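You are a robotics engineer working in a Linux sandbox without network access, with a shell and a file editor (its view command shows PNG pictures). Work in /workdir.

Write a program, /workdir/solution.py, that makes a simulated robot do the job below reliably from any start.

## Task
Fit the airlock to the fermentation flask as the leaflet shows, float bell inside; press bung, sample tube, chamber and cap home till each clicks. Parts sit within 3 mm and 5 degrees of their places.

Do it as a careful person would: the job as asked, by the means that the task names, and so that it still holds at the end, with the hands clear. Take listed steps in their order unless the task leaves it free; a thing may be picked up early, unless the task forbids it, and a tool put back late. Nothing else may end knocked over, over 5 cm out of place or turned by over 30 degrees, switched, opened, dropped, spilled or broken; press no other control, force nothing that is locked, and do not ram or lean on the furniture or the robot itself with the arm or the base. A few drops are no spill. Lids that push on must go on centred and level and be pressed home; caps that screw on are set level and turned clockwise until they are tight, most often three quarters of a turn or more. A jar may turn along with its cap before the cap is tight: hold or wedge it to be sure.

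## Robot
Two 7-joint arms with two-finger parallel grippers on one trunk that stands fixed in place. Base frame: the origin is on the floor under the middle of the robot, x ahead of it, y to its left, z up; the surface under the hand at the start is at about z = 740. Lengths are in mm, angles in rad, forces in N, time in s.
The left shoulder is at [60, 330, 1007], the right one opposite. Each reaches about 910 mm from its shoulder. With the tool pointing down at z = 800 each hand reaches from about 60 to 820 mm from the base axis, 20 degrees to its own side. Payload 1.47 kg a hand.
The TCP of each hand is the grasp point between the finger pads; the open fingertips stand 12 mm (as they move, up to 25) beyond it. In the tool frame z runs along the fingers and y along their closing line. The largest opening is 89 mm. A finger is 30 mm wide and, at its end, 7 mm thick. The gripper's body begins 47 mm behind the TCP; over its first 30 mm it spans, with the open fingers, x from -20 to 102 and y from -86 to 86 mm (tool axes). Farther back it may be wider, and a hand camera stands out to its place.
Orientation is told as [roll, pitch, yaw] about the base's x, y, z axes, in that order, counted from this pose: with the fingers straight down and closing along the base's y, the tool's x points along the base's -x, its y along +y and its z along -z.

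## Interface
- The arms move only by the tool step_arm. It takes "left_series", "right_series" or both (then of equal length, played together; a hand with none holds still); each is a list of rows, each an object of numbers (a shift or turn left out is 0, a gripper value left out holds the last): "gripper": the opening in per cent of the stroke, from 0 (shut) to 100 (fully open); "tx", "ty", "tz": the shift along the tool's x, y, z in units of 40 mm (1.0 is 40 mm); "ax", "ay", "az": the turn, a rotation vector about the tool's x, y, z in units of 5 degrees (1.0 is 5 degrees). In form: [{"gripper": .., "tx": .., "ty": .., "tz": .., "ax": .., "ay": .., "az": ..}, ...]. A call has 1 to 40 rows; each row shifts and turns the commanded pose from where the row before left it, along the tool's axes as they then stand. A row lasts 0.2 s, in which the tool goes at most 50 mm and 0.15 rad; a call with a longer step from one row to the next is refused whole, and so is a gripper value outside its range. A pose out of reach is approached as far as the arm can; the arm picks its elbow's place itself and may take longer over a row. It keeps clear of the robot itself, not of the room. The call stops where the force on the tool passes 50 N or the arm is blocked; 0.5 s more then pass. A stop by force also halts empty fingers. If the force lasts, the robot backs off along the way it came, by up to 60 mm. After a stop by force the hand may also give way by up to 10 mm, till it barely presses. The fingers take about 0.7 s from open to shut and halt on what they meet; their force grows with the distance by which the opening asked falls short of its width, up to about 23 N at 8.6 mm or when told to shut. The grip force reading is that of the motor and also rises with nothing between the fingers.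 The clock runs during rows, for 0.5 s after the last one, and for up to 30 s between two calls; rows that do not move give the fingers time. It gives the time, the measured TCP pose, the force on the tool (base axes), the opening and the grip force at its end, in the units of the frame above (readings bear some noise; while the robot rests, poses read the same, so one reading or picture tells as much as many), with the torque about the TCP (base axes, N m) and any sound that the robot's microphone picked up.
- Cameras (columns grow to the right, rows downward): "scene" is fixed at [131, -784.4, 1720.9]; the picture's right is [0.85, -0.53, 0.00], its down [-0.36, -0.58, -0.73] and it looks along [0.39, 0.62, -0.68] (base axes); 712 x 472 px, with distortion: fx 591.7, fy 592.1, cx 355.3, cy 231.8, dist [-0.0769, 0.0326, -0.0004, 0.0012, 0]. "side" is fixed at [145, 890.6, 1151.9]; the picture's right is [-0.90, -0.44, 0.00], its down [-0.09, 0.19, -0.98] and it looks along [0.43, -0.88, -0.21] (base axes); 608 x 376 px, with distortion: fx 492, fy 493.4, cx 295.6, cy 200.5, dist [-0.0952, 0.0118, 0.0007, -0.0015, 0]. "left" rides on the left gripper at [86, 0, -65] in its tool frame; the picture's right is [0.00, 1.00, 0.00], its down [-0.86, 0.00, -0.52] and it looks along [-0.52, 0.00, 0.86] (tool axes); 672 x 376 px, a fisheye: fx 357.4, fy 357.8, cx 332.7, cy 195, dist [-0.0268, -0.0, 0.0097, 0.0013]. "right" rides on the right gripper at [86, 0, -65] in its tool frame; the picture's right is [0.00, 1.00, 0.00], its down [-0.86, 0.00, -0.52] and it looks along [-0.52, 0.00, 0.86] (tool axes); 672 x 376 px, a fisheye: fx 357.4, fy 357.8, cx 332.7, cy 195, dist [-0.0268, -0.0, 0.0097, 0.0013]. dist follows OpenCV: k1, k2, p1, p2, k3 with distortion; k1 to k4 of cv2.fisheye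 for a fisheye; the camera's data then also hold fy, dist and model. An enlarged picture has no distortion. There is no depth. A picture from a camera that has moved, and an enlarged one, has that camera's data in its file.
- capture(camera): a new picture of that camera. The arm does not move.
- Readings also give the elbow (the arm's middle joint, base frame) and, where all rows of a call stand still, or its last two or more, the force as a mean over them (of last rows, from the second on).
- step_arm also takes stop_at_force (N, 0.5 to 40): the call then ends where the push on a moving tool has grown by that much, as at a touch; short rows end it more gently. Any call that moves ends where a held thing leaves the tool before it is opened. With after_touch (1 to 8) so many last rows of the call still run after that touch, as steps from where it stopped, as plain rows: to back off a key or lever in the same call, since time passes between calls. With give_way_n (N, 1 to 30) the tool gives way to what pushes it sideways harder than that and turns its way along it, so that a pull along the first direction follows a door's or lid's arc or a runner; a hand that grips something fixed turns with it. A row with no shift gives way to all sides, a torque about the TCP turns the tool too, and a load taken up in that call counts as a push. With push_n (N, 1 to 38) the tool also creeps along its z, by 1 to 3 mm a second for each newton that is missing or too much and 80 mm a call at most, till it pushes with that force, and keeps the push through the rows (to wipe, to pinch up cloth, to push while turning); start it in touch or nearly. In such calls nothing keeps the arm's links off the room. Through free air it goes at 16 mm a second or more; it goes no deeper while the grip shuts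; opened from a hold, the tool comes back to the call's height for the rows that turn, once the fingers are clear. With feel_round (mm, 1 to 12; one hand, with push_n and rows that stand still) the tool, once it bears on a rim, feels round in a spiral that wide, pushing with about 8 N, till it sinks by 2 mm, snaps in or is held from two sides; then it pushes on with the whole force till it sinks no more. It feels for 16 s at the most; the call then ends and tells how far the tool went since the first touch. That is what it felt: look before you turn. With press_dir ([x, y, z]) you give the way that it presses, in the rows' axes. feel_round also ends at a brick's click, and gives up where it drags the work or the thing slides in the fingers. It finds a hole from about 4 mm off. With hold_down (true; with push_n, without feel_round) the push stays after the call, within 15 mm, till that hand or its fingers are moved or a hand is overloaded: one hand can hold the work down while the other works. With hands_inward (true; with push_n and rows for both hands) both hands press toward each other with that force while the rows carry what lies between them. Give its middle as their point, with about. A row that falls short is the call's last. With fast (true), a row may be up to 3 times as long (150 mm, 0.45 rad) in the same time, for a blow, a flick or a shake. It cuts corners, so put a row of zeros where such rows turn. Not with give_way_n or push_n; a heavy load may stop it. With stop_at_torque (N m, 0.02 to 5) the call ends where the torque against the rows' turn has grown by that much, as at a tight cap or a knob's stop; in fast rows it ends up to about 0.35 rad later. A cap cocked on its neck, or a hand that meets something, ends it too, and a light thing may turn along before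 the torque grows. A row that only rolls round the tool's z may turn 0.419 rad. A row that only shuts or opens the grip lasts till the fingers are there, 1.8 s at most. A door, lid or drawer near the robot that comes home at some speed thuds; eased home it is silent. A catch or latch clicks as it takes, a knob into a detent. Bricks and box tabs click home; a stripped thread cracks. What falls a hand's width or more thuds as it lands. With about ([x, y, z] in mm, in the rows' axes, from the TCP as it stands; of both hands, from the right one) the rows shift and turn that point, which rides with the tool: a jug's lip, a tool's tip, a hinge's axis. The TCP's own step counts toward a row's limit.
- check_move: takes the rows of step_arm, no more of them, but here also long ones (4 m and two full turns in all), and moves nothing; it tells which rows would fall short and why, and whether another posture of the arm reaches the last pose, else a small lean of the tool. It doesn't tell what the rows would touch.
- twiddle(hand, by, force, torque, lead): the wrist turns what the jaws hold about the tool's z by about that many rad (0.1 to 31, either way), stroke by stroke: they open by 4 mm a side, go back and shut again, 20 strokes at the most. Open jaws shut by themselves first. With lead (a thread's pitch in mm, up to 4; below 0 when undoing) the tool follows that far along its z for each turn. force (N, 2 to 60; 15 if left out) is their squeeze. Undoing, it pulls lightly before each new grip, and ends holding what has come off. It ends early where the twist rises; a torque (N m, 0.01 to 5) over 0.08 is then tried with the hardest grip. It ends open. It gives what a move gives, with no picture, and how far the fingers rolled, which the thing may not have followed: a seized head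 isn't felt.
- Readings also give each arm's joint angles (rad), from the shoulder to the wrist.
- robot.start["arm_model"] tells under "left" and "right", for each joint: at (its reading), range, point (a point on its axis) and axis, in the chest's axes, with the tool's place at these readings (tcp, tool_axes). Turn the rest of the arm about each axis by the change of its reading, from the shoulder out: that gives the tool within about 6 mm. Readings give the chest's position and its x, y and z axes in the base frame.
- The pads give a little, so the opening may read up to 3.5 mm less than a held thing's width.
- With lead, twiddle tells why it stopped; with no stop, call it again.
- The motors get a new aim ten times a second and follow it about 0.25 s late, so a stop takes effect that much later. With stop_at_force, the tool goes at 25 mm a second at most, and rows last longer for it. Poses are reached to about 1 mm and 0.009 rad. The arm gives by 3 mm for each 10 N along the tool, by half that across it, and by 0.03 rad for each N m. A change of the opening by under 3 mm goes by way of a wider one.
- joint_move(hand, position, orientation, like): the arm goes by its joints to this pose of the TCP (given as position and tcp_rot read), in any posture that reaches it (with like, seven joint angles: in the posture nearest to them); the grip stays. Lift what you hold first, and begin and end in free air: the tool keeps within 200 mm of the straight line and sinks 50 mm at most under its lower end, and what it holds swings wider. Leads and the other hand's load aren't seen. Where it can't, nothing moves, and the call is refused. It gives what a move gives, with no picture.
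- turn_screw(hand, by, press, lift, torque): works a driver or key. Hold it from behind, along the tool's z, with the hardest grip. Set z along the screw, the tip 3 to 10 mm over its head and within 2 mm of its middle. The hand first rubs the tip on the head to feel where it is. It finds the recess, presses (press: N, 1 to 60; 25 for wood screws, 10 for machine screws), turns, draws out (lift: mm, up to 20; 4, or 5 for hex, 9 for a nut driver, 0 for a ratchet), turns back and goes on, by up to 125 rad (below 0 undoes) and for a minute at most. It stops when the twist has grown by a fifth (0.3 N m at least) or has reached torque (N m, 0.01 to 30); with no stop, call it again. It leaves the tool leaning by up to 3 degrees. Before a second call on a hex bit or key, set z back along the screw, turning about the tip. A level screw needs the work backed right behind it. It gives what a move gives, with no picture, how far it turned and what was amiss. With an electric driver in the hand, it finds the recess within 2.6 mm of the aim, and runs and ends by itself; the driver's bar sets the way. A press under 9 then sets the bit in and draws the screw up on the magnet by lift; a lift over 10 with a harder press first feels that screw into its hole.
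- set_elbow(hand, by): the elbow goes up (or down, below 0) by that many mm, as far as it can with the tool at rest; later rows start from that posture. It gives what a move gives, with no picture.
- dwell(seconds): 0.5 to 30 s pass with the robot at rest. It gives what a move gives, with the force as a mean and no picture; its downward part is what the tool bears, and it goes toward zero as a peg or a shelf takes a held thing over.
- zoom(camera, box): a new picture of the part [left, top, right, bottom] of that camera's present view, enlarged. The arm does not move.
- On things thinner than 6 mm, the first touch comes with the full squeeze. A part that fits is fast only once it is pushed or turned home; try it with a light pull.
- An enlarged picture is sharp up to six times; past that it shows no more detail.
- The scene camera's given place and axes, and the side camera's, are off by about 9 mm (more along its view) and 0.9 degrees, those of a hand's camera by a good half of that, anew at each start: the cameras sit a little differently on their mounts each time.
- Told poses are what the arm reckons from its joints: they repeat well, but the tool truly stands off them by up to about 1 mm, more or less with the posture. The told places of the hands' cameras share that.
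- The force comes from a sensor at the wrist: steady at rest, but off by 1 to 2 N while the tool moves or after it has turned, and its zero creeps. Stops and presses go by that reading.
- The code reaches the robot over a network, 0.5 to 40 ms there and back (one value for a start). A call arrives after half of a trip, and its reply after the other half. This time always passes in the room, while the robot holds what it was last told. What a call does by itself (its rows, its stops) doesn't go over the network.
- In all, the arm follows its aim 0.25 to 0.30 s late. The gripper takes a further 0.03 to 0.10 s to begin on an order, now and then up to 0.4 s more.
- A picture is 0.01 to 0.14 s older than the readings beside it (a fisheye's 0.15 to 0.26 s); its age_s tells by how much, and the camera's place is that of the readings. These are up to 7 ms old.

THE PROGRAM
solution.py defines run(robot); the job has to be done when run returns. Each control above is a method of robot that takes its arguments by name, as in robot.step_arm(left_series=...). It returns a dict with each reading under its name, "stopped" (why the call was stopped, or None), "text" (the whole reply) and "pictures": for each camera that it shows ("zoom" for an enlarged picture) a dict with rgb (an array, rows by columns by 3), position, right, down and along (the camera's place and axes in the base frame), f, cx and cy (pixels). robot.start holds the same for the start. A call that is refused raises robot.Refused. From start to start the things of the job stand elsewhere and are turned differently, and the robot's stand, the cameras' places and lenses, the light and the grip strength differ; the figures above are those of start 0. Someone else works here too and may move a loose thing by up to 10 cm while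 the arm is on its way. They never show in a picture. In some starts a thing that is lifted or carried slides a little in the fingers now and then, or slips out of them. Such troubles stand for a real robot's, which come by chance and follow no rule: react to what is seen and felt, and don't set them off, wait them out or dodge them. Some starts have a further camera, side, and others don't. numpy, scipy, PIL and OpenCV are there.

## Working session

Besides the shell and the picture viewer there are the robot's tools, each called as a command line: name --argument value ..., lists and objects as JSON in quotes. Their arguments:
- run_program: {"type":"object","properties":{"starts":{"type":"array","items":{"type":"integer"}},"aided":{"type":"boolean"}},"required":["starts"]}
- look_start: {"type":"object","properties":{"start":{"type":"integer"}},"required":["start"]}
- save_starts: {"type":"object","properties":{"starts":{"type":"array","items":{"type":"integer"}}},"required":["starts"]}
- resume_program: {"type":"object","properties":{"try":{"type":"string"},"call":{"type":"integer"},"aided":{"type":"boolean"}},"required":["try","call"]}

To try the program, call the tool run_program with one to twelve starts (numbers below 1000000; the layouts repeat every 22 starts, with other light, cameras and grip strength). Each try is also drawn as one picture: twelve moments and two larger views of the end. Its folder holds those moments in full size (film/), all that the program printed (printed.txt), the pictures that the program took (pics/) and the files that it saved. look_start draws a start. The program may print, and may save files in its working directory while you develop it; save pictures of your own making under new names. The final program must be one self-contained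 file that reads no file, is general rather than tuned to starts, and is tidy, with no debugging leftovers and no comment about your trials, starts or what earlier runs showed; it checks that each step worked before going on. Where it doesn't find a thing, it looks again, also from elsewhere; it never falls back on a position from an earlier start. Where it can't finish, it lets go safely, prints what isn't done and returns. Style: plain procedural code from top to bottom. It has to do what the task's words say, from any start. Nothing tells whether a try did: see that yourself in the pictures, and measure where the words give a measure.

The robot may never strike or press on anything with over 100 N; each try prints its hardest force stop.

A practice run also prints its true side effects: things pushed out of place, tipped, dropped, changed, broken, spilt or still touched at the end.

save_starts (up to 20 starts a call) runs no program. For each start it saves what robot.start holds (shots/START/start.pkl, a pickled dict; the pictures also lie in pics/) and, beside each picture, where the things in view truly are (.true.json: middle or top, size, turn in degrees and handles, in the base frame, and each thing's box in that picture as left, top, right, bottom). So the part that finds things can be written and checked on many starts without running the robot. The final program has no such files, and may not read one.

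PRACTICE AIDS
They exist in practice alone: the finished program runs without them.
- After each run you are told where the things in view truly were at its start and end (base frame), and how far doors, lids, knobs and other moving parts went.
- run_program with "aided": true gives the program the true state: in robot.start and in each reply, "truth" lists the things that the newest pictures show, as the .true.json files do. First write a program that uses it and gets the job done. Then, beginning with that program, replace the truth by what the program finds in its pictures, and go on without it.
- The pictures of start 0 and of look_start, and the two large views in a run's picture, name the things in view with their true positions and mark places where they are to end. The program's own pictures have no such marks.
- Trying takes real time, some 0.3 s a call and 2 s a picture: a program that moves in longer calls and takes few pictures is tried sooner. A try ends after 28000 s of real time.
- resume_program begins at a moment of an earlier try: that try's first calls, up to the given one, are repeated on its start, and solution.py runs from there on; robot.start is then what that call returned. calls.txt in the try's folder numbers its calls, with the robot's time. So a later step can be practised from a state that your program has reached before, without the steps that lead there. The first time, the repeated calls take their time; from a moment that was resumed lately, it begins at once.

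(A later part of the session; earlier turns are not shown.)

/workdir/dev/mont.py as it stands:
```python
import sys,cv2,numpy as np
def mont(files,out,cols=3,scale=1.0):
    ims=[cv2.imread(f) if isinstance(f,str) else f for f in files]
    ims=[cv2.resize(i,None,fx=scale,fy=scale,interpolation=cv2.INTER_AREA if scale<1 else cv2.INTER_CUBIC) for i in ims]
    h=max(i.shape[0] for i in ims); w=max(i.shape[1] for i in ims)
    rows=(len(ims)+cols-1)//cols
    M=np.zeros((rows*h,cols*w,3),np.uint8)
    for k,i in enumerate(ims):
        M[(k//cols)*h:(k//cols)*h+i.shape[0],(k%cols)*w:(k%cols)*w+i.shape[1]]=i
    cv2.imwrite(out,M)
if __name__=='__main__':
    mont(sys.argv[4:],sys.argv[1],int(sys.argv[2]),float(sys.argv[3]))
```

run_program --starts '[0,1,2,4,6,7]' --aided true

```text
start 0: the program ran to its end; ended at 330 s after 228 calls; force stops 0; side effects: none; picture: runs/020_start0/film.png
truly, at the start (base frame, mm): fermentation flask middle [541.0, -215.0, 822.0], turned 152.0 degrees; float bell middle [642.0, 46.0, 757.0], turned 11.0 degrees; silicone bung middle [671.0, 136.0, 756.0], turned 34.0 degrees; sample tube middle [709.0, -167.0, 825.0], turned -100.0 degrees; airlock chamber middle [696.0, -236.0, 909.0], turned -100.0 degrees; airlock cap middle [689.0, -84.0, 746.0], turned -94.0 degrees; clamp nut middle [590.0, 615.0, 748.0], turned 0.0 degrees; gas sachet middle [625.0, 380.0, 792.0], turned -90.0 degrees; culture dish middle [615.0, 510.0, 747.0], turned -75.0 degrees; sachet stand middle [625.0, 380.0, 755.0], turned -90.0 degrees; tube stand middle [703.0, -201.0, 807.0], turned -100.0 degrees; anaerobic jar middle [710.0, 650.0, 809.0], turned -90.0 degrees
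truly, at the end (base frame, mm): fermentation flask middle [541.0, -215.0, 822.0], turned 153.0 degrees; float bell middle [642.0, 46.0, 757.0], turned 11.0 degrees; silicone bung middle [541.0, -215.0, 905.0], turned 51.0 degrees; sample tube middle [533.0, -225.0, 872.0], turned 175.0 degrees; airlock chamber middle [696.0, -236.0, 909.0], turned -100.0 degrees; airlock cap middle [689.0, -84.0, 746.0], turned -94.0 degrees
bung: forced drop
tube: forced drop
tube: the arm does not reach its aim
tube: the arm does not reach its aim
tube: the arm does not reach its aim
tube: the arm does not reach its aim
tube: the arm does not reach its aim
tube: the arm does not reach its aim
tube: the arm does not reach its aim
tube: the arm does not reach its aim
tube: the arm does not reach its aim
tube: the arm does not reach its aim
tube: the arm does not reach its aim
Not done: tube, chamber, bell, cap - the tube would not go in
RESULT ['bung']

start 1: the program ran to its end; ended at 121 s after 91 calls; force stops 0; side effects: lock bung is still touched; picture: runs/020_start1/film.png
truly, at the start (base frame, mm): fermentation flask middle [712.0, 152.0, 822.0], turned 119.0 degrees; float bell middle [777.0, 324.0, 757.0], turned 44.0 degrees; silicone bung middle [528.0, 127.0, 756.0], turned 102.0 degrees; sample tube middle [603.0, -24.0, 825.0], turned -83.0 degrees; airlock chamber middle [611.0, -93.0, 909.0], turned -83.0 degrees; airlock cap middle [814.0, -198.0, 746.0], turned -171.0 degrees
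truly, at the end (base frame, mm): fermentation flask middle [712.0, 152.0, 822.0], turned 119.0 degrees; float bell middle [777.0, 324.0, 757.0], turned 44.0 degrees; silicone bung middle [431.0, 120.0, 859.0], turned 87.0 degrees; sample tube middle [603.0, -24.0, 825.0], turned -83.0 degrees; airlock chamber middle [611.0, -93.0, 909.0], turned -83.0 degrees; airlock cap middle [814.0, -198.0, 746.0], turned -171.0 degrees; tube stand middle [607.0, -58.0, 807.0], turned -83.0 degrees
bung: it found no way there; nothing moved
bung: it found no way there; nothing moved
bung: it found no way there; nothing moved
bung: it found no way there; nothing moved
bung: it found no way there; nothing moved
bung: it found no way there; nothing moved
bung: it found no way there; nothing moved
bung: it found no way there; nothing moved
bung: it found no way there; nothing moved
bung: it found no way there; nothing moved
bung: it found no way there; nothing moved
bung: it found no way there; nothing moved
Not done: bung, tube, chamber, bell, cap - the bung would not go in
The hands are not put away: it found no way there; nothing moved
RESULT []

start 2: the program ran to its end; ended at 298 s after 169 calls; force stops 0; side effects: none; picture: runs/020_start2/film.png
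truly, at the start (base frame, mm): fermentation flask middle [417.0, -159.0, 822.0], turned 13.0 degrees; float bell middle [637.0, 217.0, 757.0], turned 180.0 degrees; silicone bung middle [700.0, -38.0, 756.0], turned 82.0 degrees; sample tube middle [582.0, -200.0, 825.0], turned -52.0 degrees; airlock chamber middle [625.0, -255.0, 909.0], turned -52.0 degrees; airlock cap middle [730.0, -128.0, 746.0], turned 139.0 degrees; tube stand middle [603.0, -227.0, 807.0], turned -52.0 degrees
truly, at the end (base frame, mm): fermentation flask middle [417.0, -159.0, 822.0], turned 13.0 degrees; float bell middle [637.0, 217.0, 757.0], turned 180.0 degrees; silicone bung middle [552.0, 31.0, 766.0], turned 1.0 degrees; sample tube middle [582.0, -200.0, 825.0], turned -52.0 degrees; airlock chamber middle [625.0, -255.0, 909.0], turned -52.0 degrees; airlock cap middle [730.0, -128.0, 746.0], turned 139.0 degrees; clamp nut middle [540.0, 615.0, 748.0], turned 0.0 degrees
bung: forced drop
bung: the flask is not where it was
bung: the flask is not where it was
bung: the flask is not where it was
bung: the flask is not where it was
bung: the flask is not where it was
bung: the flask is not where it was
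bung: the flask is not where it was
bung: the flask is not where it was
bung: the flask is not where it was
bung: the flask is not where it was
Not done: bung, tube, chamber, bell, cap - the bung would not go in
RESULT []

start 4: the program ran to its end; ended at 344 s after 244 calls; force stops 0; side effects: none; picture: runs/020_start4/film.png
truly, at the start (base frame, mm): fermentation flask middle [674.0, 365.0, 822.0], turned -115.0 degrees; float bell middle [476.0, 219.0, 757.0], turned 88.0 degrees; silicone bung middle [623.0, 145.0, 756.0], turned -155.0 degrees; sample tube middle [619.0, -48.0, 825.0], turned -84.0 degrees; airlock chamber middle [627.0, -117.0, 909.0], turned -84.0 degrees; airlock cap middle [737.0, -35.0, 746.0], turned 1.0 degrees; tube stand middle [623.0, -82.0, 807.0], turned -84.0 degrees
truly, at the end (base frame, mm): fermentation flask middle [674.0, 365.0, 822.0], turned -115.0 degrees; float bell middle [476.0, 219.0, 757.0], turned 88.0 degrees; silicone bung middle [674.0, 365.0, 905.0], turned -116.0 degrees; sample tube middle [680.0, 377.0, 872.0], turned -137.0 degrees; airlock chamber middle [627.0, -117.0, 909.0], turned -84.0 degrees; airlock cap middle [737.0, -35.0, 746.0], turned 1.0 degrees; gas sachet middle [575.0, 580.0, 792.0], turned -90.0 degrees
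bung: the bung is not where it was
bung: forced drop
tube: forced drop
tube: the tube met something on its way in
tube: the arm does not reach its aim
tube: the arm does not reach its aim
tube: the arm does not reach its aim
tube: the arm does not reach its aim
tube: the arm does not reach its aim
tube: the arm does not reach its aim
tube: the arm does not reach its aim
tube: the arm does not reach its aim
tube: the arm does not reach its aim
tube: the arm does not reach its aim
Not done: tube, chamber, bell, cap - the tube would not go in
RESULT ['bung']

start 6: the program ran to its end; ended at 471 s after 296 calls; force stops 0; side effects: none; picture: runs/020_start6/film.png
truly, at the start (base frame, mm): fermentation flask middle [701.0, 40.0, 822.0], turned -63.0 degrees; float bell middle [533.0, 25.0, 757.0], turned -91.0 degrees; silicone bung middle [416.0, 216.0, 756.0], turned -133.0 degrees; sample tube middle [632.0, -211.0, 825.0], turned -110.0 degrees; airlock chamber middle [608.0, -277.0, 909.0], turned -110.0 degrees; airlock cap middle [464.0, -105.0, 746.0], turned -164.0 degrees; gas sachet middle [525.0, 430.0, 792.0], turned -90.0 degrees; tube stand middle [620.0, -244.0, 807.0], turned -110.0 degrees; sachet stand middle [525.0, 430.0, 755.0], turned -90.0 degrees
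truly, at the end (base frame, mm): fermentation flask middle [698.0, 40.0, 822.0], turned -64.0 degrees; float bell middle [533.0, 25.0, 757.0], turned -91.0 degrees; silicone bung middle [698.0, 40.0, 905.0], turned -136.0 degrees; sample tube middle [707.0, 49.0, 872.0], turned -36.0 degrees; airlock chamber middle [607.0, -277.0, 909.0], turned -110.0 degrees; airlock cap middle [464.0, -105.0, 746.0], turned -164.0 degrees; gas sachet middle [525.0, 430.0, 792.0], turned -90.0 degrees; clamp nut middle [490.0, 665.0, 748.0], turned 0.0 degrees; culture dish middle [515.0, 560.0, 747.0], turned -75.0 degrees
bung: stopped in row 11 (left hand): the held thing left the tool; the commanded pose is now the measured one
bung: forced drop
bung: stopped in row 10 (left hand): the held thing left the tool; the commanded pose is now the measured one
bung: stopped in row 11 (left hand): the held thing left the tool; the commanded pose is now the measured one
tube: forced drop
tube: the tube is not where it was
tube: the tube met something on its way in
tube: the tube met something on its way in
tube: the tube met something on its way in
tube: no hand can press on the tube
tube: no hand can press on the tube
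tube: no hand can press on the tube
tube: no hand can press on the tube
tube: no hand can press on the tube
tube: no hand can press on the tube
Not done: tube, chamber, bell, cap - the tube would not go in
RESULT ['bung']

start 7: the program ran to its end; ended at 510 s after 330 calls; force stops 0; side effects: none; picture: runs/020_start7/film.png
truly, at the start (base frame, mm): fermentation flask middle [722.0, -76.0, 822.0], turned 93.0 degrees; float bell middle [696.0, 33.0, 757.0], turned -133.0 degrees; silicone bung middle [722.0, 220.0, 756.0], turned -171.0 degrees; sample tube middle [666.0, -187.0, 825.0], turned -86.0 degrees; airlock chamber middle [671.0, -257.0, 909.0], turned -86.0 degrees; airlock cap middle [480.0, 46.0, 746.0], turned 179.0 degrees; gas sachet middle [575.0, 380.0, 792.0], turned -90.0 degrees
truly, at the end (base frame, mm): fermentation flask middle [722.0, -76.0, 822.0], turned 93.0 degrees; float bell middle [696.0, 33.0, 757.0], turned -133.0 degrees; silicone bung middle [722.0, -76.0, 905.0], turned 176.0 degrees; sample tube middle [517.0, -180.0, 745.0], turned 101.0 degrees; airlock chamber middle [671.0, -257.0, 909.0], turned -86.0 degrees; airlock cap middle [480.0, 46.0, 746.0], turned 179.0 degrees; tube stand middle [668.0, -222.0, 807.0], turned -86.0 degrees
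bung: forced drop
bung: stopped in row 7 (left hand): the held thing left the tool; the commanded pose is now the measured one
tube: forced drop
tube: stopped in row 11 (left hand): the held thing left the tool; the commanded pose is now the measured one
tube: the tube is not in the fingers
tube: the flask is not where it was
tube: the flask is not where it was
tube: the flask is not where it was
tube: the flask is not where it was
tube: the flask is not where it was
tube: the flask is not where it was
tube: the flask is not where it was
tube: the flask is not where it was
tube: the tube met something on its way in
Not done: tube, chamber, bell, cap - the tube would not go in
The hands are not put away: stopped in row 26 (left hand): the held thing left the tool; the commanded pose is now the measured one
RESULT ['bung']
```

```bash
cd /workdir && cat > dev/lg.sh <<'EOF'
#!/bin/bash
# usage: lg.sh run from to
awk -F'[][|]' -v a=$2 -v b=$3 '$3>=a && $3<=b' /workdir/runs/$1/log.txt | sed 's/  */ /g; s/\[ /[/g; s/ \]/]/g; s/ cpu 0\.[0-9]$//' | cut -c1-${4:-170}
EOF
chmod +x dev/lg.sh; dev/lg.sh 020_start6 30 175 | grep -v "tcp \|TROUBLE in assemble"
```

```text
[48|35] fit8 stand 0.99 n275 [619.4 -246.1 875.] d[0.7 1.4 -0.1] tilt 0.0
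[56|39] fit9 bung 0.97 n221 [415.6 216.5 771.7] d[1.1 1.6 -0.1] tilt 0.4 err [-0.4 0.4 -0.3] tilt 0
[59|41] fit10 bung 0.86 n227 [415.5 216.3 771.8] d[-0.1 -0.2 0.] tilt 0.1 err [-0.5 0.3 -0.2] tilt 0
[61|43] fit11 bung 0.80 n233 [415.9 216.2 772.] d[0.4 -0.1 0.3] tilt 0.0 err [-0.1 0.2 0.] tilt 0
[70|49] STOP stopped in row 11 (left hand): the held thing left the tool; the commanded pose [-0.3 0.2 -0.1] [-4.1 -2. -3.]
[70|49] TROUBLE in pick_up stopped in row 11 (left hand): the held thing left the tool; the commanded pose is now the measured one
[80|53] MOVED bung (43, [416.0, 216.0, 756.0]) -> [414.0, 222.0, 756.0] 0
[80|54] fit12 bung 1.00 n178 [412.4 220.8 771.5] d[-0.4 -0.9 -0.5] tilt 0.0 err [-1.6 -1.2 -0.5] tilt 0
[80|55] fit13 bung 1.00 n178 [412.5 220.9 770.9] d[0. 0. -0.6] tilt 0.1 err [-1.5 -1.1 -1.1] tilt 0
[80|55] plan_grasp ['bung'] -> left az 43 tilt 10 lean 10 reach 15 open 70 cpu 1.3
[85|58] fit14 stand 0.97 n272 [619.5 -246.7 875.] d[0.2 -0.5 -0.1] tilt 0.0
[90|61] fit15 bung 0.95 n221 [413.2 220.7 771.6] d[0.7 -0.2 0.7] tilt 0.3 err [-0.7 -1.3 -0.4] tilt 0
[93|63] fit16 bung 0.88 n227 [413.3 221.2 771.8] d[0.1 0.5 0.2] tilt 0.4 err [-0.5 -0.8 -0.2] tilt 0
[95|65] fit17 bung 0.82 n234 [413.4 221. 772.4] d[0.1 -0.2 0.7] tilt 0.3 err [-0.5 -1.1 0.4] tilt 0
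[102|69] top [413.1 220.4 822.6] F [-0.1 0.3 -0.8] 50.9
[102|70] fit18 bung 0.81 n223 [412.5 220.9 822.4] d[-0.6 0.6 -0.3] tilt 0.4 err [-0.4 -1.1 0.4] tilt 0
[102|70] pick_up ['bung', 'left'] -> cpu 1.9
[107|72] FORCED DROP bung [631.6 153.7 834.9] lean 27
[115|77] fit19 bung 0.95 n203 [609.6 136.6 771.8] d[-0.5 -0.8 -0.2] tilt 0.2 err [-1.4 -1.5 -0.2] tilt 0
[115|78] fit20 bung 0.96 n202 [609.6 136.6 771.8] d[0. 0. -0.1] tilt 0.3 err [-1.4 -1.5 -0.2] tilt 0
[115|78] plan_grasp ['bung'] -> left az -6 tilt 10 lean 10 reach 15 open 70 cpu 2.3
[121|81] fit21 flask 0.82 n230 [700.3 38.4 904.9] d[-0.2 -0.4 -0.1] tilt 0.0 err [-0.7 -1.6 0.4] tilt 0
[121|82] fit22 stand 0.87 n259 [618.9 -247.6 874.8] d[-0.6 -1. -0.1] tilt 0.0
[125|85] fit23 bung 0.89 n221 [610. 137.6 771.4] d[0.4 1. -0.4] tilt 0.4 err [-0.9 -0.4 -0.6] tilt 0
[128|87] fit24 bung 0.85 n226 [610.5 137.9 772.] d[0.5 0.3 0.6] tilt 0.2 err [-0.5 -0.1 -0.] tilt 0
[130|89] fit25 bung 0.85 n234 [610.2 137.9 772.1] d[-0.3 -0. 0.1] tilt 0.2 err [-0.8 -0.1 0.1] tilt 0
[138|95] STOP stopped in row 10 (left hand): the held thing left the tool; the commanded pose [-0.2 -0.3 -0.1] [-4.6 -2. -3.2]
[138|95] TROUBLE in pick_up stopped in row 10 (left hand): the held thing left the tool; the commanded pose is now the measured one
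[145|99] fit26 bung 0.95 n178 [609.1 138.7 771.4] d[-0.4 -0.6 -0.6] tilt 0.0 err [-0.9 -1.3 -0.6] tilt 0
[145|100] fit27 bung 0.95 n178 [609.2 138.8 771.] d[0. 0. -0.4] tilt 0.1 err [-0.8 -1.2 -1.] tilt 0
[145|100] plan_grasp ['bung'] -> left az -1 tilt 10 lean 10 reach 15 open 70 cpu 2.3
[151|103] fit28 flask 0.89 n230 [700.6 39.1 904.8] d[0.2 0.7 -0.1] tilt 0.0 err [-0.4 -0.9 0.3] tilt 0
[151|104] fit29 stand 0.87 n258 [619.4 -246.9 874.7] d[0.5 0.7 -0.1] tilt 0.0
[155|107] fit30 bung 0.91 n221 [609.6 139.4 771.6] d[0.4 0.6 0.6] tilt 0.5 err [-0.3 -0.6 -0.4] tilt 0
[158|109] fit31 bung 0.88 n226 [610.1 139.6 772.4] d[0.5 0.2 0.7] tilt 0.2 err [0.1 -0.4 0.4] tilt 0
[160|111] fit32 bung 0.85 n238 [610.7 139.4 772.2] d[0.7 -0.2 -0.1] tilt 0.2 err [0.8 -0.6 0.2] tilt 0
[170|118] STOP stopped in row 11 (left hand): the held thing left the tool; the commanded pose [-0.1 0.2 0.2] [-4.5 -1.7 -3.1]
[170|118] TROUBLE in pick_up stopped in row 11 (left hand): the held thing left the tool; the commanded pose is now the measured one
[176|122] fit33 bung 0.95 n178 [608.3 138.5 771.5] d[-0.6 -0.7 -0.5] tilt 0.1 err [-0.7 -1.5 -0.5] tilt 0
[176|123] fit34 bung 0.96 n178 [608.2 138.4 771.2] d[-0.1 -0.1 -0.2] tilt 0.1 err [-0.8 -1.5 -0.8] tilt 0
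[176|123] plan_grasp ['bung'] -> left az -7 tilt 10 lean 10 reach 15 open 70 cpu 2.0
[182|126] fit35 flask 0.80 n230 [700.1 39.3 904.7] d[-0.5 0.2 -0.1] tilt 0.0 err [-0.9 -0.7 0.2] tilt 0
[182|127] fit36 stand 0.89 n256 [619.3 -246.4 874.5] d[-0.1 0.5 -0.1] tilt 0.0
[186|130] fit37 bung 0.89 n221 [608.8 139.2 771.4] d[0.6 0.8 0.2] tilt 0.5 err [-0.1 -0.8 -0.6] tilt 0
[190|132] fit38 bung 0.89 n227 [609.1 139.3 772.3] d[0.3 0.1 0.9] tilt 0.3 err [0.1 -0.7 0.3] tilt 0
[192|134] fit39 bung 0.82 n235 [609.3 139.4 772.7] d[0.3 0.1 0.3] tilt 0.3 err [0.4 -0.6 0.7] tilt 0
[200|140] top [609.1 139.6 822.5] F [0. 0.1 -0.8] 52.1
[200|141] fit40 bung 0.81 n233 [608.9 139.9 822.] d[-0.2 0.2 -0.4] tilt 0.4 err [-0. -0.2 0.] tilt 0
[200|141] pick_up ['bung', 'left'] -> cpu 1.9
[205|144] fit41 bung 0.75 n233 [654.4 51.7 976.7] d[0. -0. 0.] tilt 0.4 err [-0.6 -0.4 -0.3] tilt 0
[205|145] fit42 flask 0.88 n230 [700.6 39.4 904.5] d[0.6 0.1 -0.2] tilt 0.0 err [-0.4 -0.6 -0.] tilt 0
[208|146] top [683.6 44.2 945.5] F [0.3 -0.1 -0.5] 52.1
[208|147] fit43 bung 0.80 n231 [683.7 44.2 945.6] d[0. -0. 0.1] tilt 0.2 err [-0.3 0.2 0.6] tilt 1
[208|148] fit44 flask 0.88 n203 [700.8 39.6 904.6] d[0.2 0.2 0.1] tilt 0.0 err [-0.2 -0.4 0.1] tilt 0
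[210|149] top [700.4 39.2 943.6] F [-0.1 -0.1 -0.4] 52.1
[210|150] top [701. 40. 941.] F [0.3 -0.3 -0.5] 51.7
[211|151] top [700.6 39.4 940.5] F [0. 0.1 -0.3] 51.7
[211|151] line_up ['left'] -> cpu 1.2
[213|152] top [700.7 39.5 922.5] F [0.5 0.1 2.4] 51.7
[214|153] top [701. 39.3 922.5] F [-0.5 0.3 3.8] 51.7
[215|154] top [701.2 39.4 922.5] F [-1.1 0.8 6.1] 51.7
[216|155] top [700.9 39.4 922.5] F [0.9 -0.2 6.8] 51.7
[217|156] top [701.3 39.3 922.4] F [-2. 1.5 9.] 51.7
[218|157] top [701.2 39.4 922.4] F [-0.5 0.5 9.7] 51.7
[219|158] HEARD snap
[219|158] top [701.2 39.4 921.5] F [-1.6 0.9 10.9] 51.7
[222|161] fit45 bung 0.87 n228 [700.4 39.4 921.4] d[-0.4 -0.2 0.8] tilt 0.1 err [-0.6 -0.7 0.4] tilt 0
[222|161] insert ['left'] ->
[222|161] assemble ['bung'] -> cpu 24.1
[222|161] plan_grasp ['tube'] -> right az -75 tilt 20 lean 20 reach 19 open 30 cpu 1.7
[238|167] fit46 flask 0.95 n156 [700.4 41.4 904.6] d[-0.4 1.8 -0.] tilt 0.0 err [-0.6 1.4 0.1] tilt 0
[238|168] fit47 stand 0.85 n105 [618.4 -244.4 874.6] d[-0.8 2. 0.] tilt 0.0 err [-1.6 -0.4 0.1] tilt 0
[243|171] fit48 tube 0.96 n238 [631.6 -211.2 897.2] d[0.7 3.3 0.1] tilt 0.1 err [-0.4 -0.2 0.2] tilt 0
[246|173] fit49 tube 0.71 n254 [631.7 -211.8 897.2] d[0.1 -0.6 -0.] tilt 0.2 err [-0.5 -0.8 0.2] tilt 0
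[248|175] fit50 tube 0.73 n266 [631.5 -211.5 897.5] d[-0.2 0.3 0.3] tilt 0.2 err [-0.8 -0.6 0.5] tilt 0
```

```bash
cd /workdir && dev/lg.sh 020_start6 180 285 150 | grep -v "tcp \|TROUBLE in assemble\|stand"; echo; dev/lg.sh 020_start0 130 200 170 | grep -v "TROUBLE in assemble\|stand" | tail -32
```

```text
[259|180] top [632.7 -211.8 1044.1] F [0.2 -0.8 -0.1] 12.2
[259|181] fit51 tube 0.87 n344 [632.1 -211.8 1044.2] d[-0.6 0.1 0.1] tilt 0.2 err [-0. 0.4 0.2] tilt 0
[259|181] pick_up ['tube', 'right'] -> cpu 1.4
[264|183] FORCED DROP tube [619. -141.2 1023.1] lean 42
[265|184] HEARD thud
[271|188] fit52 tube 0.13 n264 [631.2 -204.5 896.6] d[0.6 7.2 -0.] tilt 0.1 err [-8.9 -81.5 76.6] tilt 86
[271|189] fit53 tube 0.76 n895 [643.3 -195.2 747.3] d[-1.8 -1.4 0.6] tilt 89.1 err [0.1 -0.3 -1.7] tilt 86
[271|190] fit54 tube 0.59 n893 [642.6 -195.2 748.3] d[-0.7 -0. 1.] tilt 88.9 err [-0.2 -0.3 -1.1] tilt 86
[271|190] plan_grasp ['tube'] ->
[300|199] push_clear ['tube'] ->
[313|204] MOVED tube (190, [640.0, -123.0, 748.0]) -> [496.0, -98.0, 745.0] 88
[313|205] fit55 tube 0.16 n216 [633.3 -208.8 896.6] d[2.8 2.8 -0.] tilt 0.0 err [137.3 -110.8 79.6] tilt 88
[313|206] fit56 tube 0.78 n453 [456. -158.9 746.5] d[-1.8 -0.4 -0.3] tilt 88.3 err [0.6 -1.5 -0.6] tilt 88
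[313|207] fit57 tube 0.70 n454 [456. -159.2 746.] d[-0. -0.3 -0.5] tilt 88.6 err [-0.3 -1.2 -0.7] tilt 88
[313|207] plan_grasp ['tube'] -> right az 57 tilt 1 lean -90 reach 19 open 30 cpu 1.6
[327|214] TROUBLE in pick_up the tube is not where it was
[335|218] fit59 tube 0.74 n864 [461.8 -163.6 746.4] d[-6.7 -24.7 -0.3] tilt 88.7 err [2. -3.4 -0.2] tilt 88
[335|219] fit60 tube 0.58 n866 [461.7 -163.3 746.2] d[-0.1 0.3 -0.2] tilt 88.7 err [2. -3.2 -0.3] tilt 88
[335|219] plan_grasp ['tube'] -> left az -120 tilt 29 lean 60 reach 35 open 30
[358|228] fit62 tube 0.89 n466 [457.7 -159.4 747.] d[-4. 3.9 0.7] tilt 88.6 err [-0.8 0. 0.2] tilt 88
[362|230] fit63 tube 0.89 n391 [458.7 -159.6 747.5] d[1. -0.2 0.6] tilt 88.4 err [0.1 -0.1 0.6] tilt 88
[364|232] fit64 tube 0.70 n335 [458.5 -159.8 747.7] d[-0.2 -0.2 0.2] tilt 88.5 err [-0.1 -0.3 0.8] tilt 88
[372|239] top [457.9 -160.6 797.5] F [0. 0. -0.3] 12.5
[372|240] fit65 tube 0.75 n320 [457.8 -160.7 797.3] d[-0.2 -0.1 -0.3] tilt 88.5 err [-0. -0.1 0.4] tilt 88
[372|240] pick_up ['tube', 'left'] -> cpu 1.5
[381|243] top [709.2 164.1 1105.1] F [0.5 -1.2 -1.] 12.5
[381|244] fit66 tube 0.72 n320 [709.2 164. 1104.9] d[-0. -0.1 -0.2] tilt 0.1 err [-0.6 0.1 -0.1] tilt 0
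[381|245] fit67 flask 0.63 n65 [700. 40.5 904.6] d[-0.5 -0.9 0.] tilt 0.0 err [-1. 0.5 0.1] tilt 0
[381|246] fit68 bung 0.82 n244 [700.3 40.1 920.2] d[0.4 -0.3 -0.3] tilt 0.2 err [-0.7 0.2 -0.8] tilt 0
[386|247] top [708.7 77. 1072.8] F [0. 0.3 -0.1] 12.5
[386|248] fit69 tube 0.76 n322 [708.7 76.9 1072.6] d[-0. -0.1 -0.2] tilt 0.2 err [-0.1 0. -0.4] tilt 0
[386|249] fit70 bung 0.56 n25 [701.1 40.3 920.2] d[0.8 0.1 0.] tilt 0.2 err [0.1 0.3 -0.8] tilt 0
[389|250] top [713.9 43.3 1071.5] F [0.1 -0.1 -0.3] 12.5
[389|251] top [713.2 43.3 1068.8] F [-0.1 -0.1 -0.3] 12.5
[389|251] line_up ['left'] -> cpu 1.6
[391|252] STOP stopped in row 4 (left hand): the force on the tool changed by as much as was as [-0.1 0.3 0.4] [-0.2 -0.2 -0.1]
[391|252] top [712.6 43.3 1064.7] F [-0.1 0.3 0.4] 12.5
[391|252] TROUBLE in insert the tube met something on its way in
[401|256] fit71 tube 0.70 n321 [614.6 -14. 1104.7] d[-0.3 -0.2 0.5] tilt 0.2 err [-0.6 -0.9 0.7] tilt 0
[401|257] fit72 flask 0.90 n59 [700.6 37.7 904.6] d[0.7 -2.8 -0.] tilt 0.0 err [-0.4 -2.3 0.1] tilt 0
[401|258] fit73 bung 0.89 n196 [701.1 38.5 920.2] d[0.5 0.7 -0.4] tilt 0.3 err [-0. -1.5 -0.8] tilt 0
[406|259] top [685.1 34. 1071.9] F [0.2 0. 0.1] 12.5
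[406|260] fit74 tube 0.73 n321 [685.2 34.1 1071.8] d[0.1 0. -0.1] tilt 0.3 err [-0.5 -0.8 -0.2] tilt 0
[406|261] fit75 bung 0.89 n69 [701.1 38.7 920.2] d[0. 0.3 -0.] tilt 0.3 err [0. -1.3 -0.8] tilt 0
[409|262] top [709.9 47.5 1072.7] F [0. -0.1 -0.2] 12.5
[410|263] top [709.5 47.4 1067.7] F [0. 0.1 0.] 12.5
[410|264] top [710.5 47.2 1067.9] F [-0.1 -0.1 -0.1] 12.5
[412|265] top [710.6 47.3 1068.9] F [0.1 0.1 -0.2] 12.5
[412|266] top [709.5 47.2 1067.7] F [0.2 -0.1 -0.2] 12.5
[413|267] top [710.3 48.3 1067.6] F [0. -0.2 -0.2] 12.5
[413|267] line_up ['left'] -> cpu 1.6
[420|268] STOP stopped in row 28 (left hand): the force on the tool changed by as much as was a [-1.3 0.1 -1.8] [-0.5 -0.1 -0.5]
[420|268] top [711.2 48.5 965.6] F [-1.3 0.1 -1.8] 12.5
[420|268] TROUBLE in insert the tube met something on its way in
[428|271] fit76 tube 0.59 n328 [628.9 127.9 1102.6] d[0. -0.3 -0.2] tilt 1.1 err [-0.1 -1.7 -0.4] tilt 3
[428|272] fit77 flask 0.62 n75 [696.1 40.3 904.5] d[-4.5 2.6 -0.] tilt 0.0 err [-1.9 0.3 0.] tilt 0
[428|273] fit78 bung 0.83 n218 [697.2 40.2 920.1] d[1.1 -0.1 -0.4] tilt 0.6 err [-0.9 0.3 -0.9] tilt 0
[433|274] top [686.3 68.4 1072.2] F [0.3 0.3 -0.3] 12.5
[433|275] fit79 tube 0.75 n310 [686.3 68.4 1072.3] d[0.1 0. 0.1] tilt 1.7 err [-0.5 0.4 0.3] tilt 2
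[433|276] fit80 bung 0.71 n30 [697.5 40. 920.1] d[0.2 -0.2 0.] tilt 0.7 err [-0.7 0.1 -0.9] tilt 0
[435|277] top [696.7 52. 1072.3] F [-0.1 0.1 0.] 12.5
[436|278] top [697.4 52.6 1068.5] F [0. -0.2 -0.1] 12.5
[436|278] line_up ['left'] -> cpu 1.5
[438|279] STOP stopped in row 4 (left hand): the force on the tool changed by as much as was as [0.4 0.1 0.6] [-0.2 0.1 -0.3]
[438|279] top [697.6 52.3 1065.2] F [0.4 0.1 0.6] 12.5
[438|279] TROUBLE in insert the tube met something on its way in
[443|282] fit81 tube 0.62 n327 [579.6 53.1 1103.6] d[-0.2 0.1 -0.3] tilt 1.2 err [-1.2 0. -0.4] tilt 1
[443|283] fit82 flask 0.78 n56 [696.4 38.3 904.4] d[0.3 -2. -0.1] tilt 0.0 err [-1.6 -1.7 -0.1] tilt 0
[443|284] fit83 bung 0.91 n214 [697.3 39. 920.3] d[0.9 0.7 -0.1] tilt 0.5 err [-0.8 -1. -0.7] tilt 0
[449|285] top [677.8 48.1 1072.4] F [-0.1 0. 0.1] 12.5

[209|137] tcp [393.5 -170.2 771.3] miss [0.3 -0.3 -0.6] F [0.1 -0.2 -0.1] q [0.7 0.2 -0. 2.4 -0.6 0.8 -0.6]
[216|142] top [390.2 -160.2 798.4] F [0. 0.1 0.] 12.3
[216|143] fit40 tube 0.80 n331 [390.6 -160.3 798.3] d[0.3 -0.1 -0.] tilt 88.5 err [0.3 -0.3 0.5] tilt 89
[216|143] pick_up ['tube', 'right'] -> cpu 1.3
[224|146] fit41 tube 0.81 n330 [502.4 -333.3 1104.6] d[-0.1 -0.3 -0.] tilt 0.5 err [-0.2 -1.2 0.6] tilt 0
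[224|147] fit42 flask 0.49 n60 [539.8 -216.3 904.6] d[0.2 -1.4 -0.] tilt 0.0 err [-1.2 -1.3 0.1] tilt 0
[224|148] fit43 bung 0.81 n221 [540. -215.2 920.] d[0.2 1.1 -0.5] tilt 0.4 err [-1.1 -0.3 -1.] tilt 0
[228|149] top [524.2 -251.7 1072.7] F [-0.1 -0.5 -0.3] 12.3
[228|150] fit44 tube 0.83 n329 [524.2 -251.6 1072.5] d[-0. 0.1 -0.2] tilt 0.3 err [-0.6 -1.3 -0.5] tilt 0
[228|151] fit45 bung 0.87 n23 [540.3 -215.5 920.] d[0.3 -0.3 -0.] tilt 0.4 err [-0.8 -0.6 -1.] tilt 0
[231|152] top [532.7 -225.6 1072.6] F [0.2 0.2 0.2] 12.3
[231|153] top [532.2 -224.4 1068.6] F [-0.1 0.1 0.] 12.3
[232|154] top [533.1 -224.8 1067.8] F [-0.2 0.1 -0.1] 12.3
[233|155] top [532.1 -225.7 1067.5] F [0. 0.2 -0.1] 12.3
[234|156] top [532.3 -224.6 1068.7] F [-0.1 0.1 0.] 12.3
[235|157] top [533.2 -225.5 1068.3] F [-0.1 0.2 -0.2] 12.3
[235|157] line_up ['right'] -> cpu 1.5
[241|158] top [533.6 -226.1 955.8] F [-1.3 1.2 0.9] 12.3
[245|161] fit46 tube 0.80 n284 [532.6 -225. 942.2] d[0.1 0. 0.1] tilt 0.3 err [-0.6 -0.3 -1.8] tilt 0
[245|161] insert ['right'] ->
[254|166] fit47 tube 0.76 n268 [531.2 -225.3 942.4] d[-1.4 -0.3 0.2] tilt 0.0 err [-1.8 -0.3 -1.6] tilt 0
[254|166] TROUBLE in press_home the arm does not reach its aim
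[261|172] fit48 tube 0.77 n267 [531.4 -225.3 942.6] d[0.3 0. 0.2] tilt 0.2 err [-1.3 -0.2 -1.4] tilt 0
[261|172] TROUBLE in press_home the arm does not reach its aim
[268|178] fit49 tube 0.78 n267 [531.4 -225.3 942.7] d[-0. -0. 0.1] tilt 0.3 err [-1.2 -0.2 -1.3] tilt 0
[268|178] TROUBLE in press_home the arm does not reach its aim
[275|184] fit50 tube 0.80 n267 [530.8 -225.4 942.7] d[-0.6 -0.1 -0.] tilt 0.3 err [-1.8 -0.3 -1.3] tilt 0
[275|184] TROUBLE in press_home the arm does not reach its aim
[282|190] fit51 tube 0.71 n267 [531.2 -224.8 942.8] d[0.4 0.6 0.1] tilt 0.4 err [-1.3 0.5 -1.2] tilt 0
[282|190] TROUBLE in press_home the arm does not reach its aim
[289|196] fit52 tube 0.79 n267 [531.3 -225.1 942.9] d[0.1 -0.3 0.1] tilt 0.5 err [-1.1 0.1 -1.1] tilt 0
[289|196] TROUBLE in press_home the arm does not reach its aim
```

```bash
cd /workdir && dev/lg.sh 020_start1 45 70 170 | grep -v "TROUBLE in assemble\|stand"; tail -3 runs/020_start1/calls.txt | cut -c1-400; dev/lg.sh 020_start2 45 100 170 | grep -v "tcp \|TROUBLE in assemble\|stand" | head -30;  dev/lg.sh 020_start7 45 260 150 | grep "plan_grasp\|STOP\|TROUBLE in [^a]\|DROP\|lay_down\|push_cl\|MOVED"
```

```text
[62|45] fit13 bung 0.87 n252 [527.4 126.4 771.6] d[0.5 0. 0.5] tilt 0.1 err [-0.6 -0.6 -0.4] tilt 0
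[64|46] tcp [528. 126.6 778.5] miss [0.6 0.1 -0.2] F [-0.4 -0.2 0.3] q [0.5 0.4 -0.1 2.1 0. 0.6 0.1]
[72|52] top [528. 127.4 821.] F [0.1 0.6 -0.7] 51.7
[72|53] fit14 bung 0.83 n241 [527.7 127.1 820.9] d[-0.3 -0.3 -0.] tilt 0.2 err [-1.3 0.1 -0.1] tilt 0
[72|53] pick_up ['bung', 'left'] -> cpu 2.1
76 116.5 s step_arm
77 118.1 s step_arm
78 121.4 s step_arm
[62|47] top [699.3 -37.8 822.7] F [-0.4 -0.2 -0.4] 52.1
[62|48] fit12 bung 0.84 n228 [699.1 -37.4 822.8] d[-0.2 0.5 0.1] tilt 0.2 err [-0.8 -0.4 -0.2] tilt 0
[62|48] pick_up ['bung', 'right'] -> cpu 1.9
[68|50] FORCED DROP bung [578.6 -31.8 912.9] lean 46
[69|51] HEARD thud
[75|55] fit13 bung 0.92 n303 [713.6 -23. 739.3] d[-1.1 -1.2 -0.1] tilt 179.8 err [-0.5 0.9 -0.7] tilt 180
[75|56] fit14 bung 0.91 n303 [713.4 -23.1 739.4] d[-0.1 -0.1 0.] tilt 179.8 err [-0.6 0.9 -0.6] tilt 180
[75|56] plan_grasp ['bung'] -> right az -46 tilt 60 lean -120 reach 49 open 70 cpu 29.0
[115|63] fit16 bung 0.90 n280 [714.3 -23.5 739.5] d[0.9 -0.4 0.2] tilt 179.8 err [0.2 0.6 -0.5] tilt 180
[118|65] fit17 bung 0.89 n261 [714.2 -23.6 739.7] d[-0.1 -0.1 0.2] tilt 179.8 err [0.2 0.4 -0.3] tilt 180
[120|67] fit18 bung 0.94 n228 [714.2 -23.5 740.] d[0. 0.1 0.2] tilt 179.8 err [0.2 0.5 -0.] tilt 180
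[128|73] top [713.6 -24. 789.5] F [-0.5 -0.2 -1.1] 52.1
[128|74] fit19 bung 0.89 n214 [713.1 -23.4 789.5] d[-0.5 0.6 -0.] tilt 179.9 err [-0.9 0.6 -0.5] tilt 180
[128|74] pick_up ['bung', 'right'] -> cpu 1.8
[142|78] top [550.3 14.6 766.2] F [0.1 0.3 0.8] 52.1
[145|80] lay_down ['right'] ->
[150|83] fit20 bung 0.66 n298 [550.5 15.2 767.4] d[-1.8 -0.5 1.4] tilt 89.2 err [-1.6 0.2 1.2] tilt 90
[150|84] fit21 bung 0.65 n298 [550.4 15.1 768.2] d[-0.1 -0.1 0.8] tilt 89.3 err [-1.7 0.1 2.] tilt 90
[150|85] fit22 bung 0.31 n290 [887.4 -622. 765.6] d[9.2 6.7 -4.5] tilt 89.3 err [319.4 -653.7 -0.6] tilt 90
[150|86] fit23 bung 0.20 n231 [239.6 559. 770.1] d[-2.5 -15.9 4.1] tilt 68.6 err [-315.1 542.7 -1.8] tilt 90
[150|86] plan_grasp ['bung'] -> left az -90 tilt 29 lean 60 reach 15 open 70 cpu 5.0
[173|92] fit24 flask 0.88 n98 [416. -159.4 904.9] d[-0.2 0.7 -0.] tilt 0.0 err [-1. -0.4 0.4] tilt 0
[173|93] fit25 flask 0.91 n98 [415.8 -159.6 904.9] d[-0.5 0.5 -0.] tilt 0.0 err [-1.2 -0.6 0.4] tilt 0
[173|93] TROUBLE in pick_up the flask is not where it was
[178|98] fit26 flask 0.81 n230 [416.3 -159. 905.1] d[-0.5 -0.3 0.1] tilt 0.0 err [-0.7 0. 0.6] tilt 0
[178|98] plan_grasp ['bung'] -> left az -90 tilt 29 lean 60 reach 15 open 70 cpu 5.0
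[69|49] FORCED DROP bung [488.5 249. 895.7] lean 48
[79|56] plan_grasp ['bung'] -> left az -122 tilt 12 lean -80 reach 15 open 70 cpu 12.6
[127|79] STOP stopped in row 14 (left hand): the force on the tool changed by as much as was a [-0.1 -0.2 -0.1] [0.5 -1.1 0.6]
[130|81] lay_down ['left'] ->
[135|85] plan_grasp ['bung'] -> left az 91 tilt 18 lean 50 reach 15 open 70 cpu 1.4
[160|102] STOP stopped in row 7 (left hand): the held thing left the tool; the commanded pose i [-0.4 -0.2 -0.2] [0.5 -0.8 0.8]
[160|102] TROUBLE in line_up stopped in row 7 (left hand): the held thing left the tool; the commanded pose is now the measured one
[168|107] plan_grasp ['bung'] -> right az 59 tilt 10 lean 10 reach 15 open 70 cpu 1.7
[229|150] plan_grasp ['tube'] -> right az -47 tilt 20 lean 20 reach 19 open 30 cpu 2.2
[263|170] FORCED DROP tube [565. -60.1 1004.] lean 52
[269|177] plan_grasp ['tube'] -> left az -43 tilt 19 lean 70 reach 37 open 30 cpu 1.6
[302|193] STOP stopped in row 11 (left hand): the held thing left the tool; the commanded pose [-0.5 -0.3 0.5] [0.2 -0.1 0.1]
[302|193] TROUBLE in pick_up stopped in row 11 (left hand): the held thing left the tool; the commanded pose is now the measured one
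[309|199] plan_grasp ['tube'] -> left az -41 tilt 20 lean 70 reach 36 open 30 cpu 2.1
[333|216] TROUBLE in pick_up the tube is not in the fingers
[340|222] plan_grasp ['tube'] -> left az -41 tilt 20 lean 70 reach 37 open 30 cpu 2.2
[371|243] TROUBLE in line_up the flask is not where it was
[386|252] TROUBLE in line_up the flask is not where it was
```

```bash
cd /workdir && python3 dev/mont.py dev/m.png 4 0.55 runs/020_start2/f013_bung.jpg runs/020_start2/f018_bung.jpg runs/020_start2/f021_bung.jpg runs/020_start2/f024_flask.jpg runs/020_start6/f054_tube.jpg runs/020_start6/f064_tube.jpg runs/020_start6/f069_tube.jpg runs/020_start6/f070_bung.jpg; dev/lg.sh 020_start7 203 217 150;  dev/lg.sh 020_start7 60 82 150; sed -n 52,62p runs/020_start1/calls.txt
```

```text
[321|205] fit59 tube 0.82 n566 [523.5 -24.7 747.6] d[0.3 1.4 0.6] tilt 88.7 err [-1.2 1.1 0.9] tilt 88
[324|206] tcp [518.6 -21.7 794.7] miss [-0.4 -0.9 -0.3] F [0.8 -0.6 0.3] q [0.7 0.8 -0.1 1.3 0.1 1.4 -0.1]
[324|207] fit60 tube 0.90 n480 [523.8 -26.1 748.3] d[0.3 -1.5 0.7] tilt 88.5 err [-0.8 -0.3 1.4] tilt 88
[326|208] tcp [513. -17.4 772.4] miss [-0.2 -0.4 0.4] F [-0.2 0.3 -0.1] q [0.7 0.8 -0.1 1.4 0.1 1.3 -0.1]
[326|209] fit61 tube 0.85 n430 [523.5 -26.9 749.2] d[-0.4 -0.8 0.9] tilt 88.3 err [-1. -0.9 2.] tilt 88
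[327|210] tcp [512.8 -17.2 772.] miss [0. 0.5 -0.9] F [-0.1 0.6 0.1] q [0.7 0.8 -0.1 1.4 0.1 1.3 -0.1]
[332|214] top [524. -27.8 799.2] F [0.5 0.3 0.2] 0.0
[333|216] TROUBLE in pick_up the tube is not in the fingers
[104|63] fit17 bung 0.80 n298 [527.5 315.9 771.5] d[0.8 -0.5 0.4] tilt 67.6 err [-0.4 -0.6 1.4] tilt 68
[107|64] tcp [523.9 309.7 809.9] miss [0.4 0.1 -0.7] F [-0.1 0.3 0.3] q [0.5 0.2 -0.4 2.3 -0.2 0.5 -1.8]
[107|65] fit18 bung 0.79 n294 [527.8 315.2 769.8] d[0.3 -0.7 -1.7] tilt 67.7 err [-0.1 -1.2 -0.3] tilt 68
[109|66] tcp [527. 313.4 785.] miss [0.3 -0.1 0.5] F [-0.2 -0.7 -0.2] q [0.5 0.3 -0.4 2.3 -0.2 0.4 -1.9]
[109|67] fit19 bung 0.82 n288 [528.1 315.4 771.8] d[0.2 0.2 2.] tilt 67.7 err [0.1 -1.1 1.7] tilt 68
[110|68] tcp [527.2 314.4 786.4] miss [0.3 0.7 -0.1] F [0.1 0.5 -0.1] q [0.5 0.3 -0.4 2.3 -0.2 0.5 -1.8]
[118|74] top [528.7 314.7 821.1] F [-0.3 0.6 -1.] 52.1
[118|75] fit20 bung 0.79 n288 [528.6 315.1 820.1] d[-0.1 0.4 -1.1] tilt 67.9 err [-0.5 -0.3 0.] tilt 68
[118|75] pick_up ['bung', 'left'] -> cpu 1.6
[127|79] STOP stopped in row 14 (left hand): the force on the tool changed by as much as was a [-0.1 -0.2 -0.1] [0.5 -1.1 0.6]
[127|79] top [609.9 194.5 771.5] F [-0.1 -0.2 -0.1] 52.1
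[130|81] lay_down ['left'] ->
52 71.9 s step_arm
53 71.9 s zoom
54 75.8 s step_arm
55 79.6 s step_arm
56 82.5 s step_arm
57 84.1 s step_arm
58 85.9 s step_arm
59 87.5 s step_arm
60 89.3 s step_arm
61 90.9 s step_arm
62 92.7 s step_arm
```

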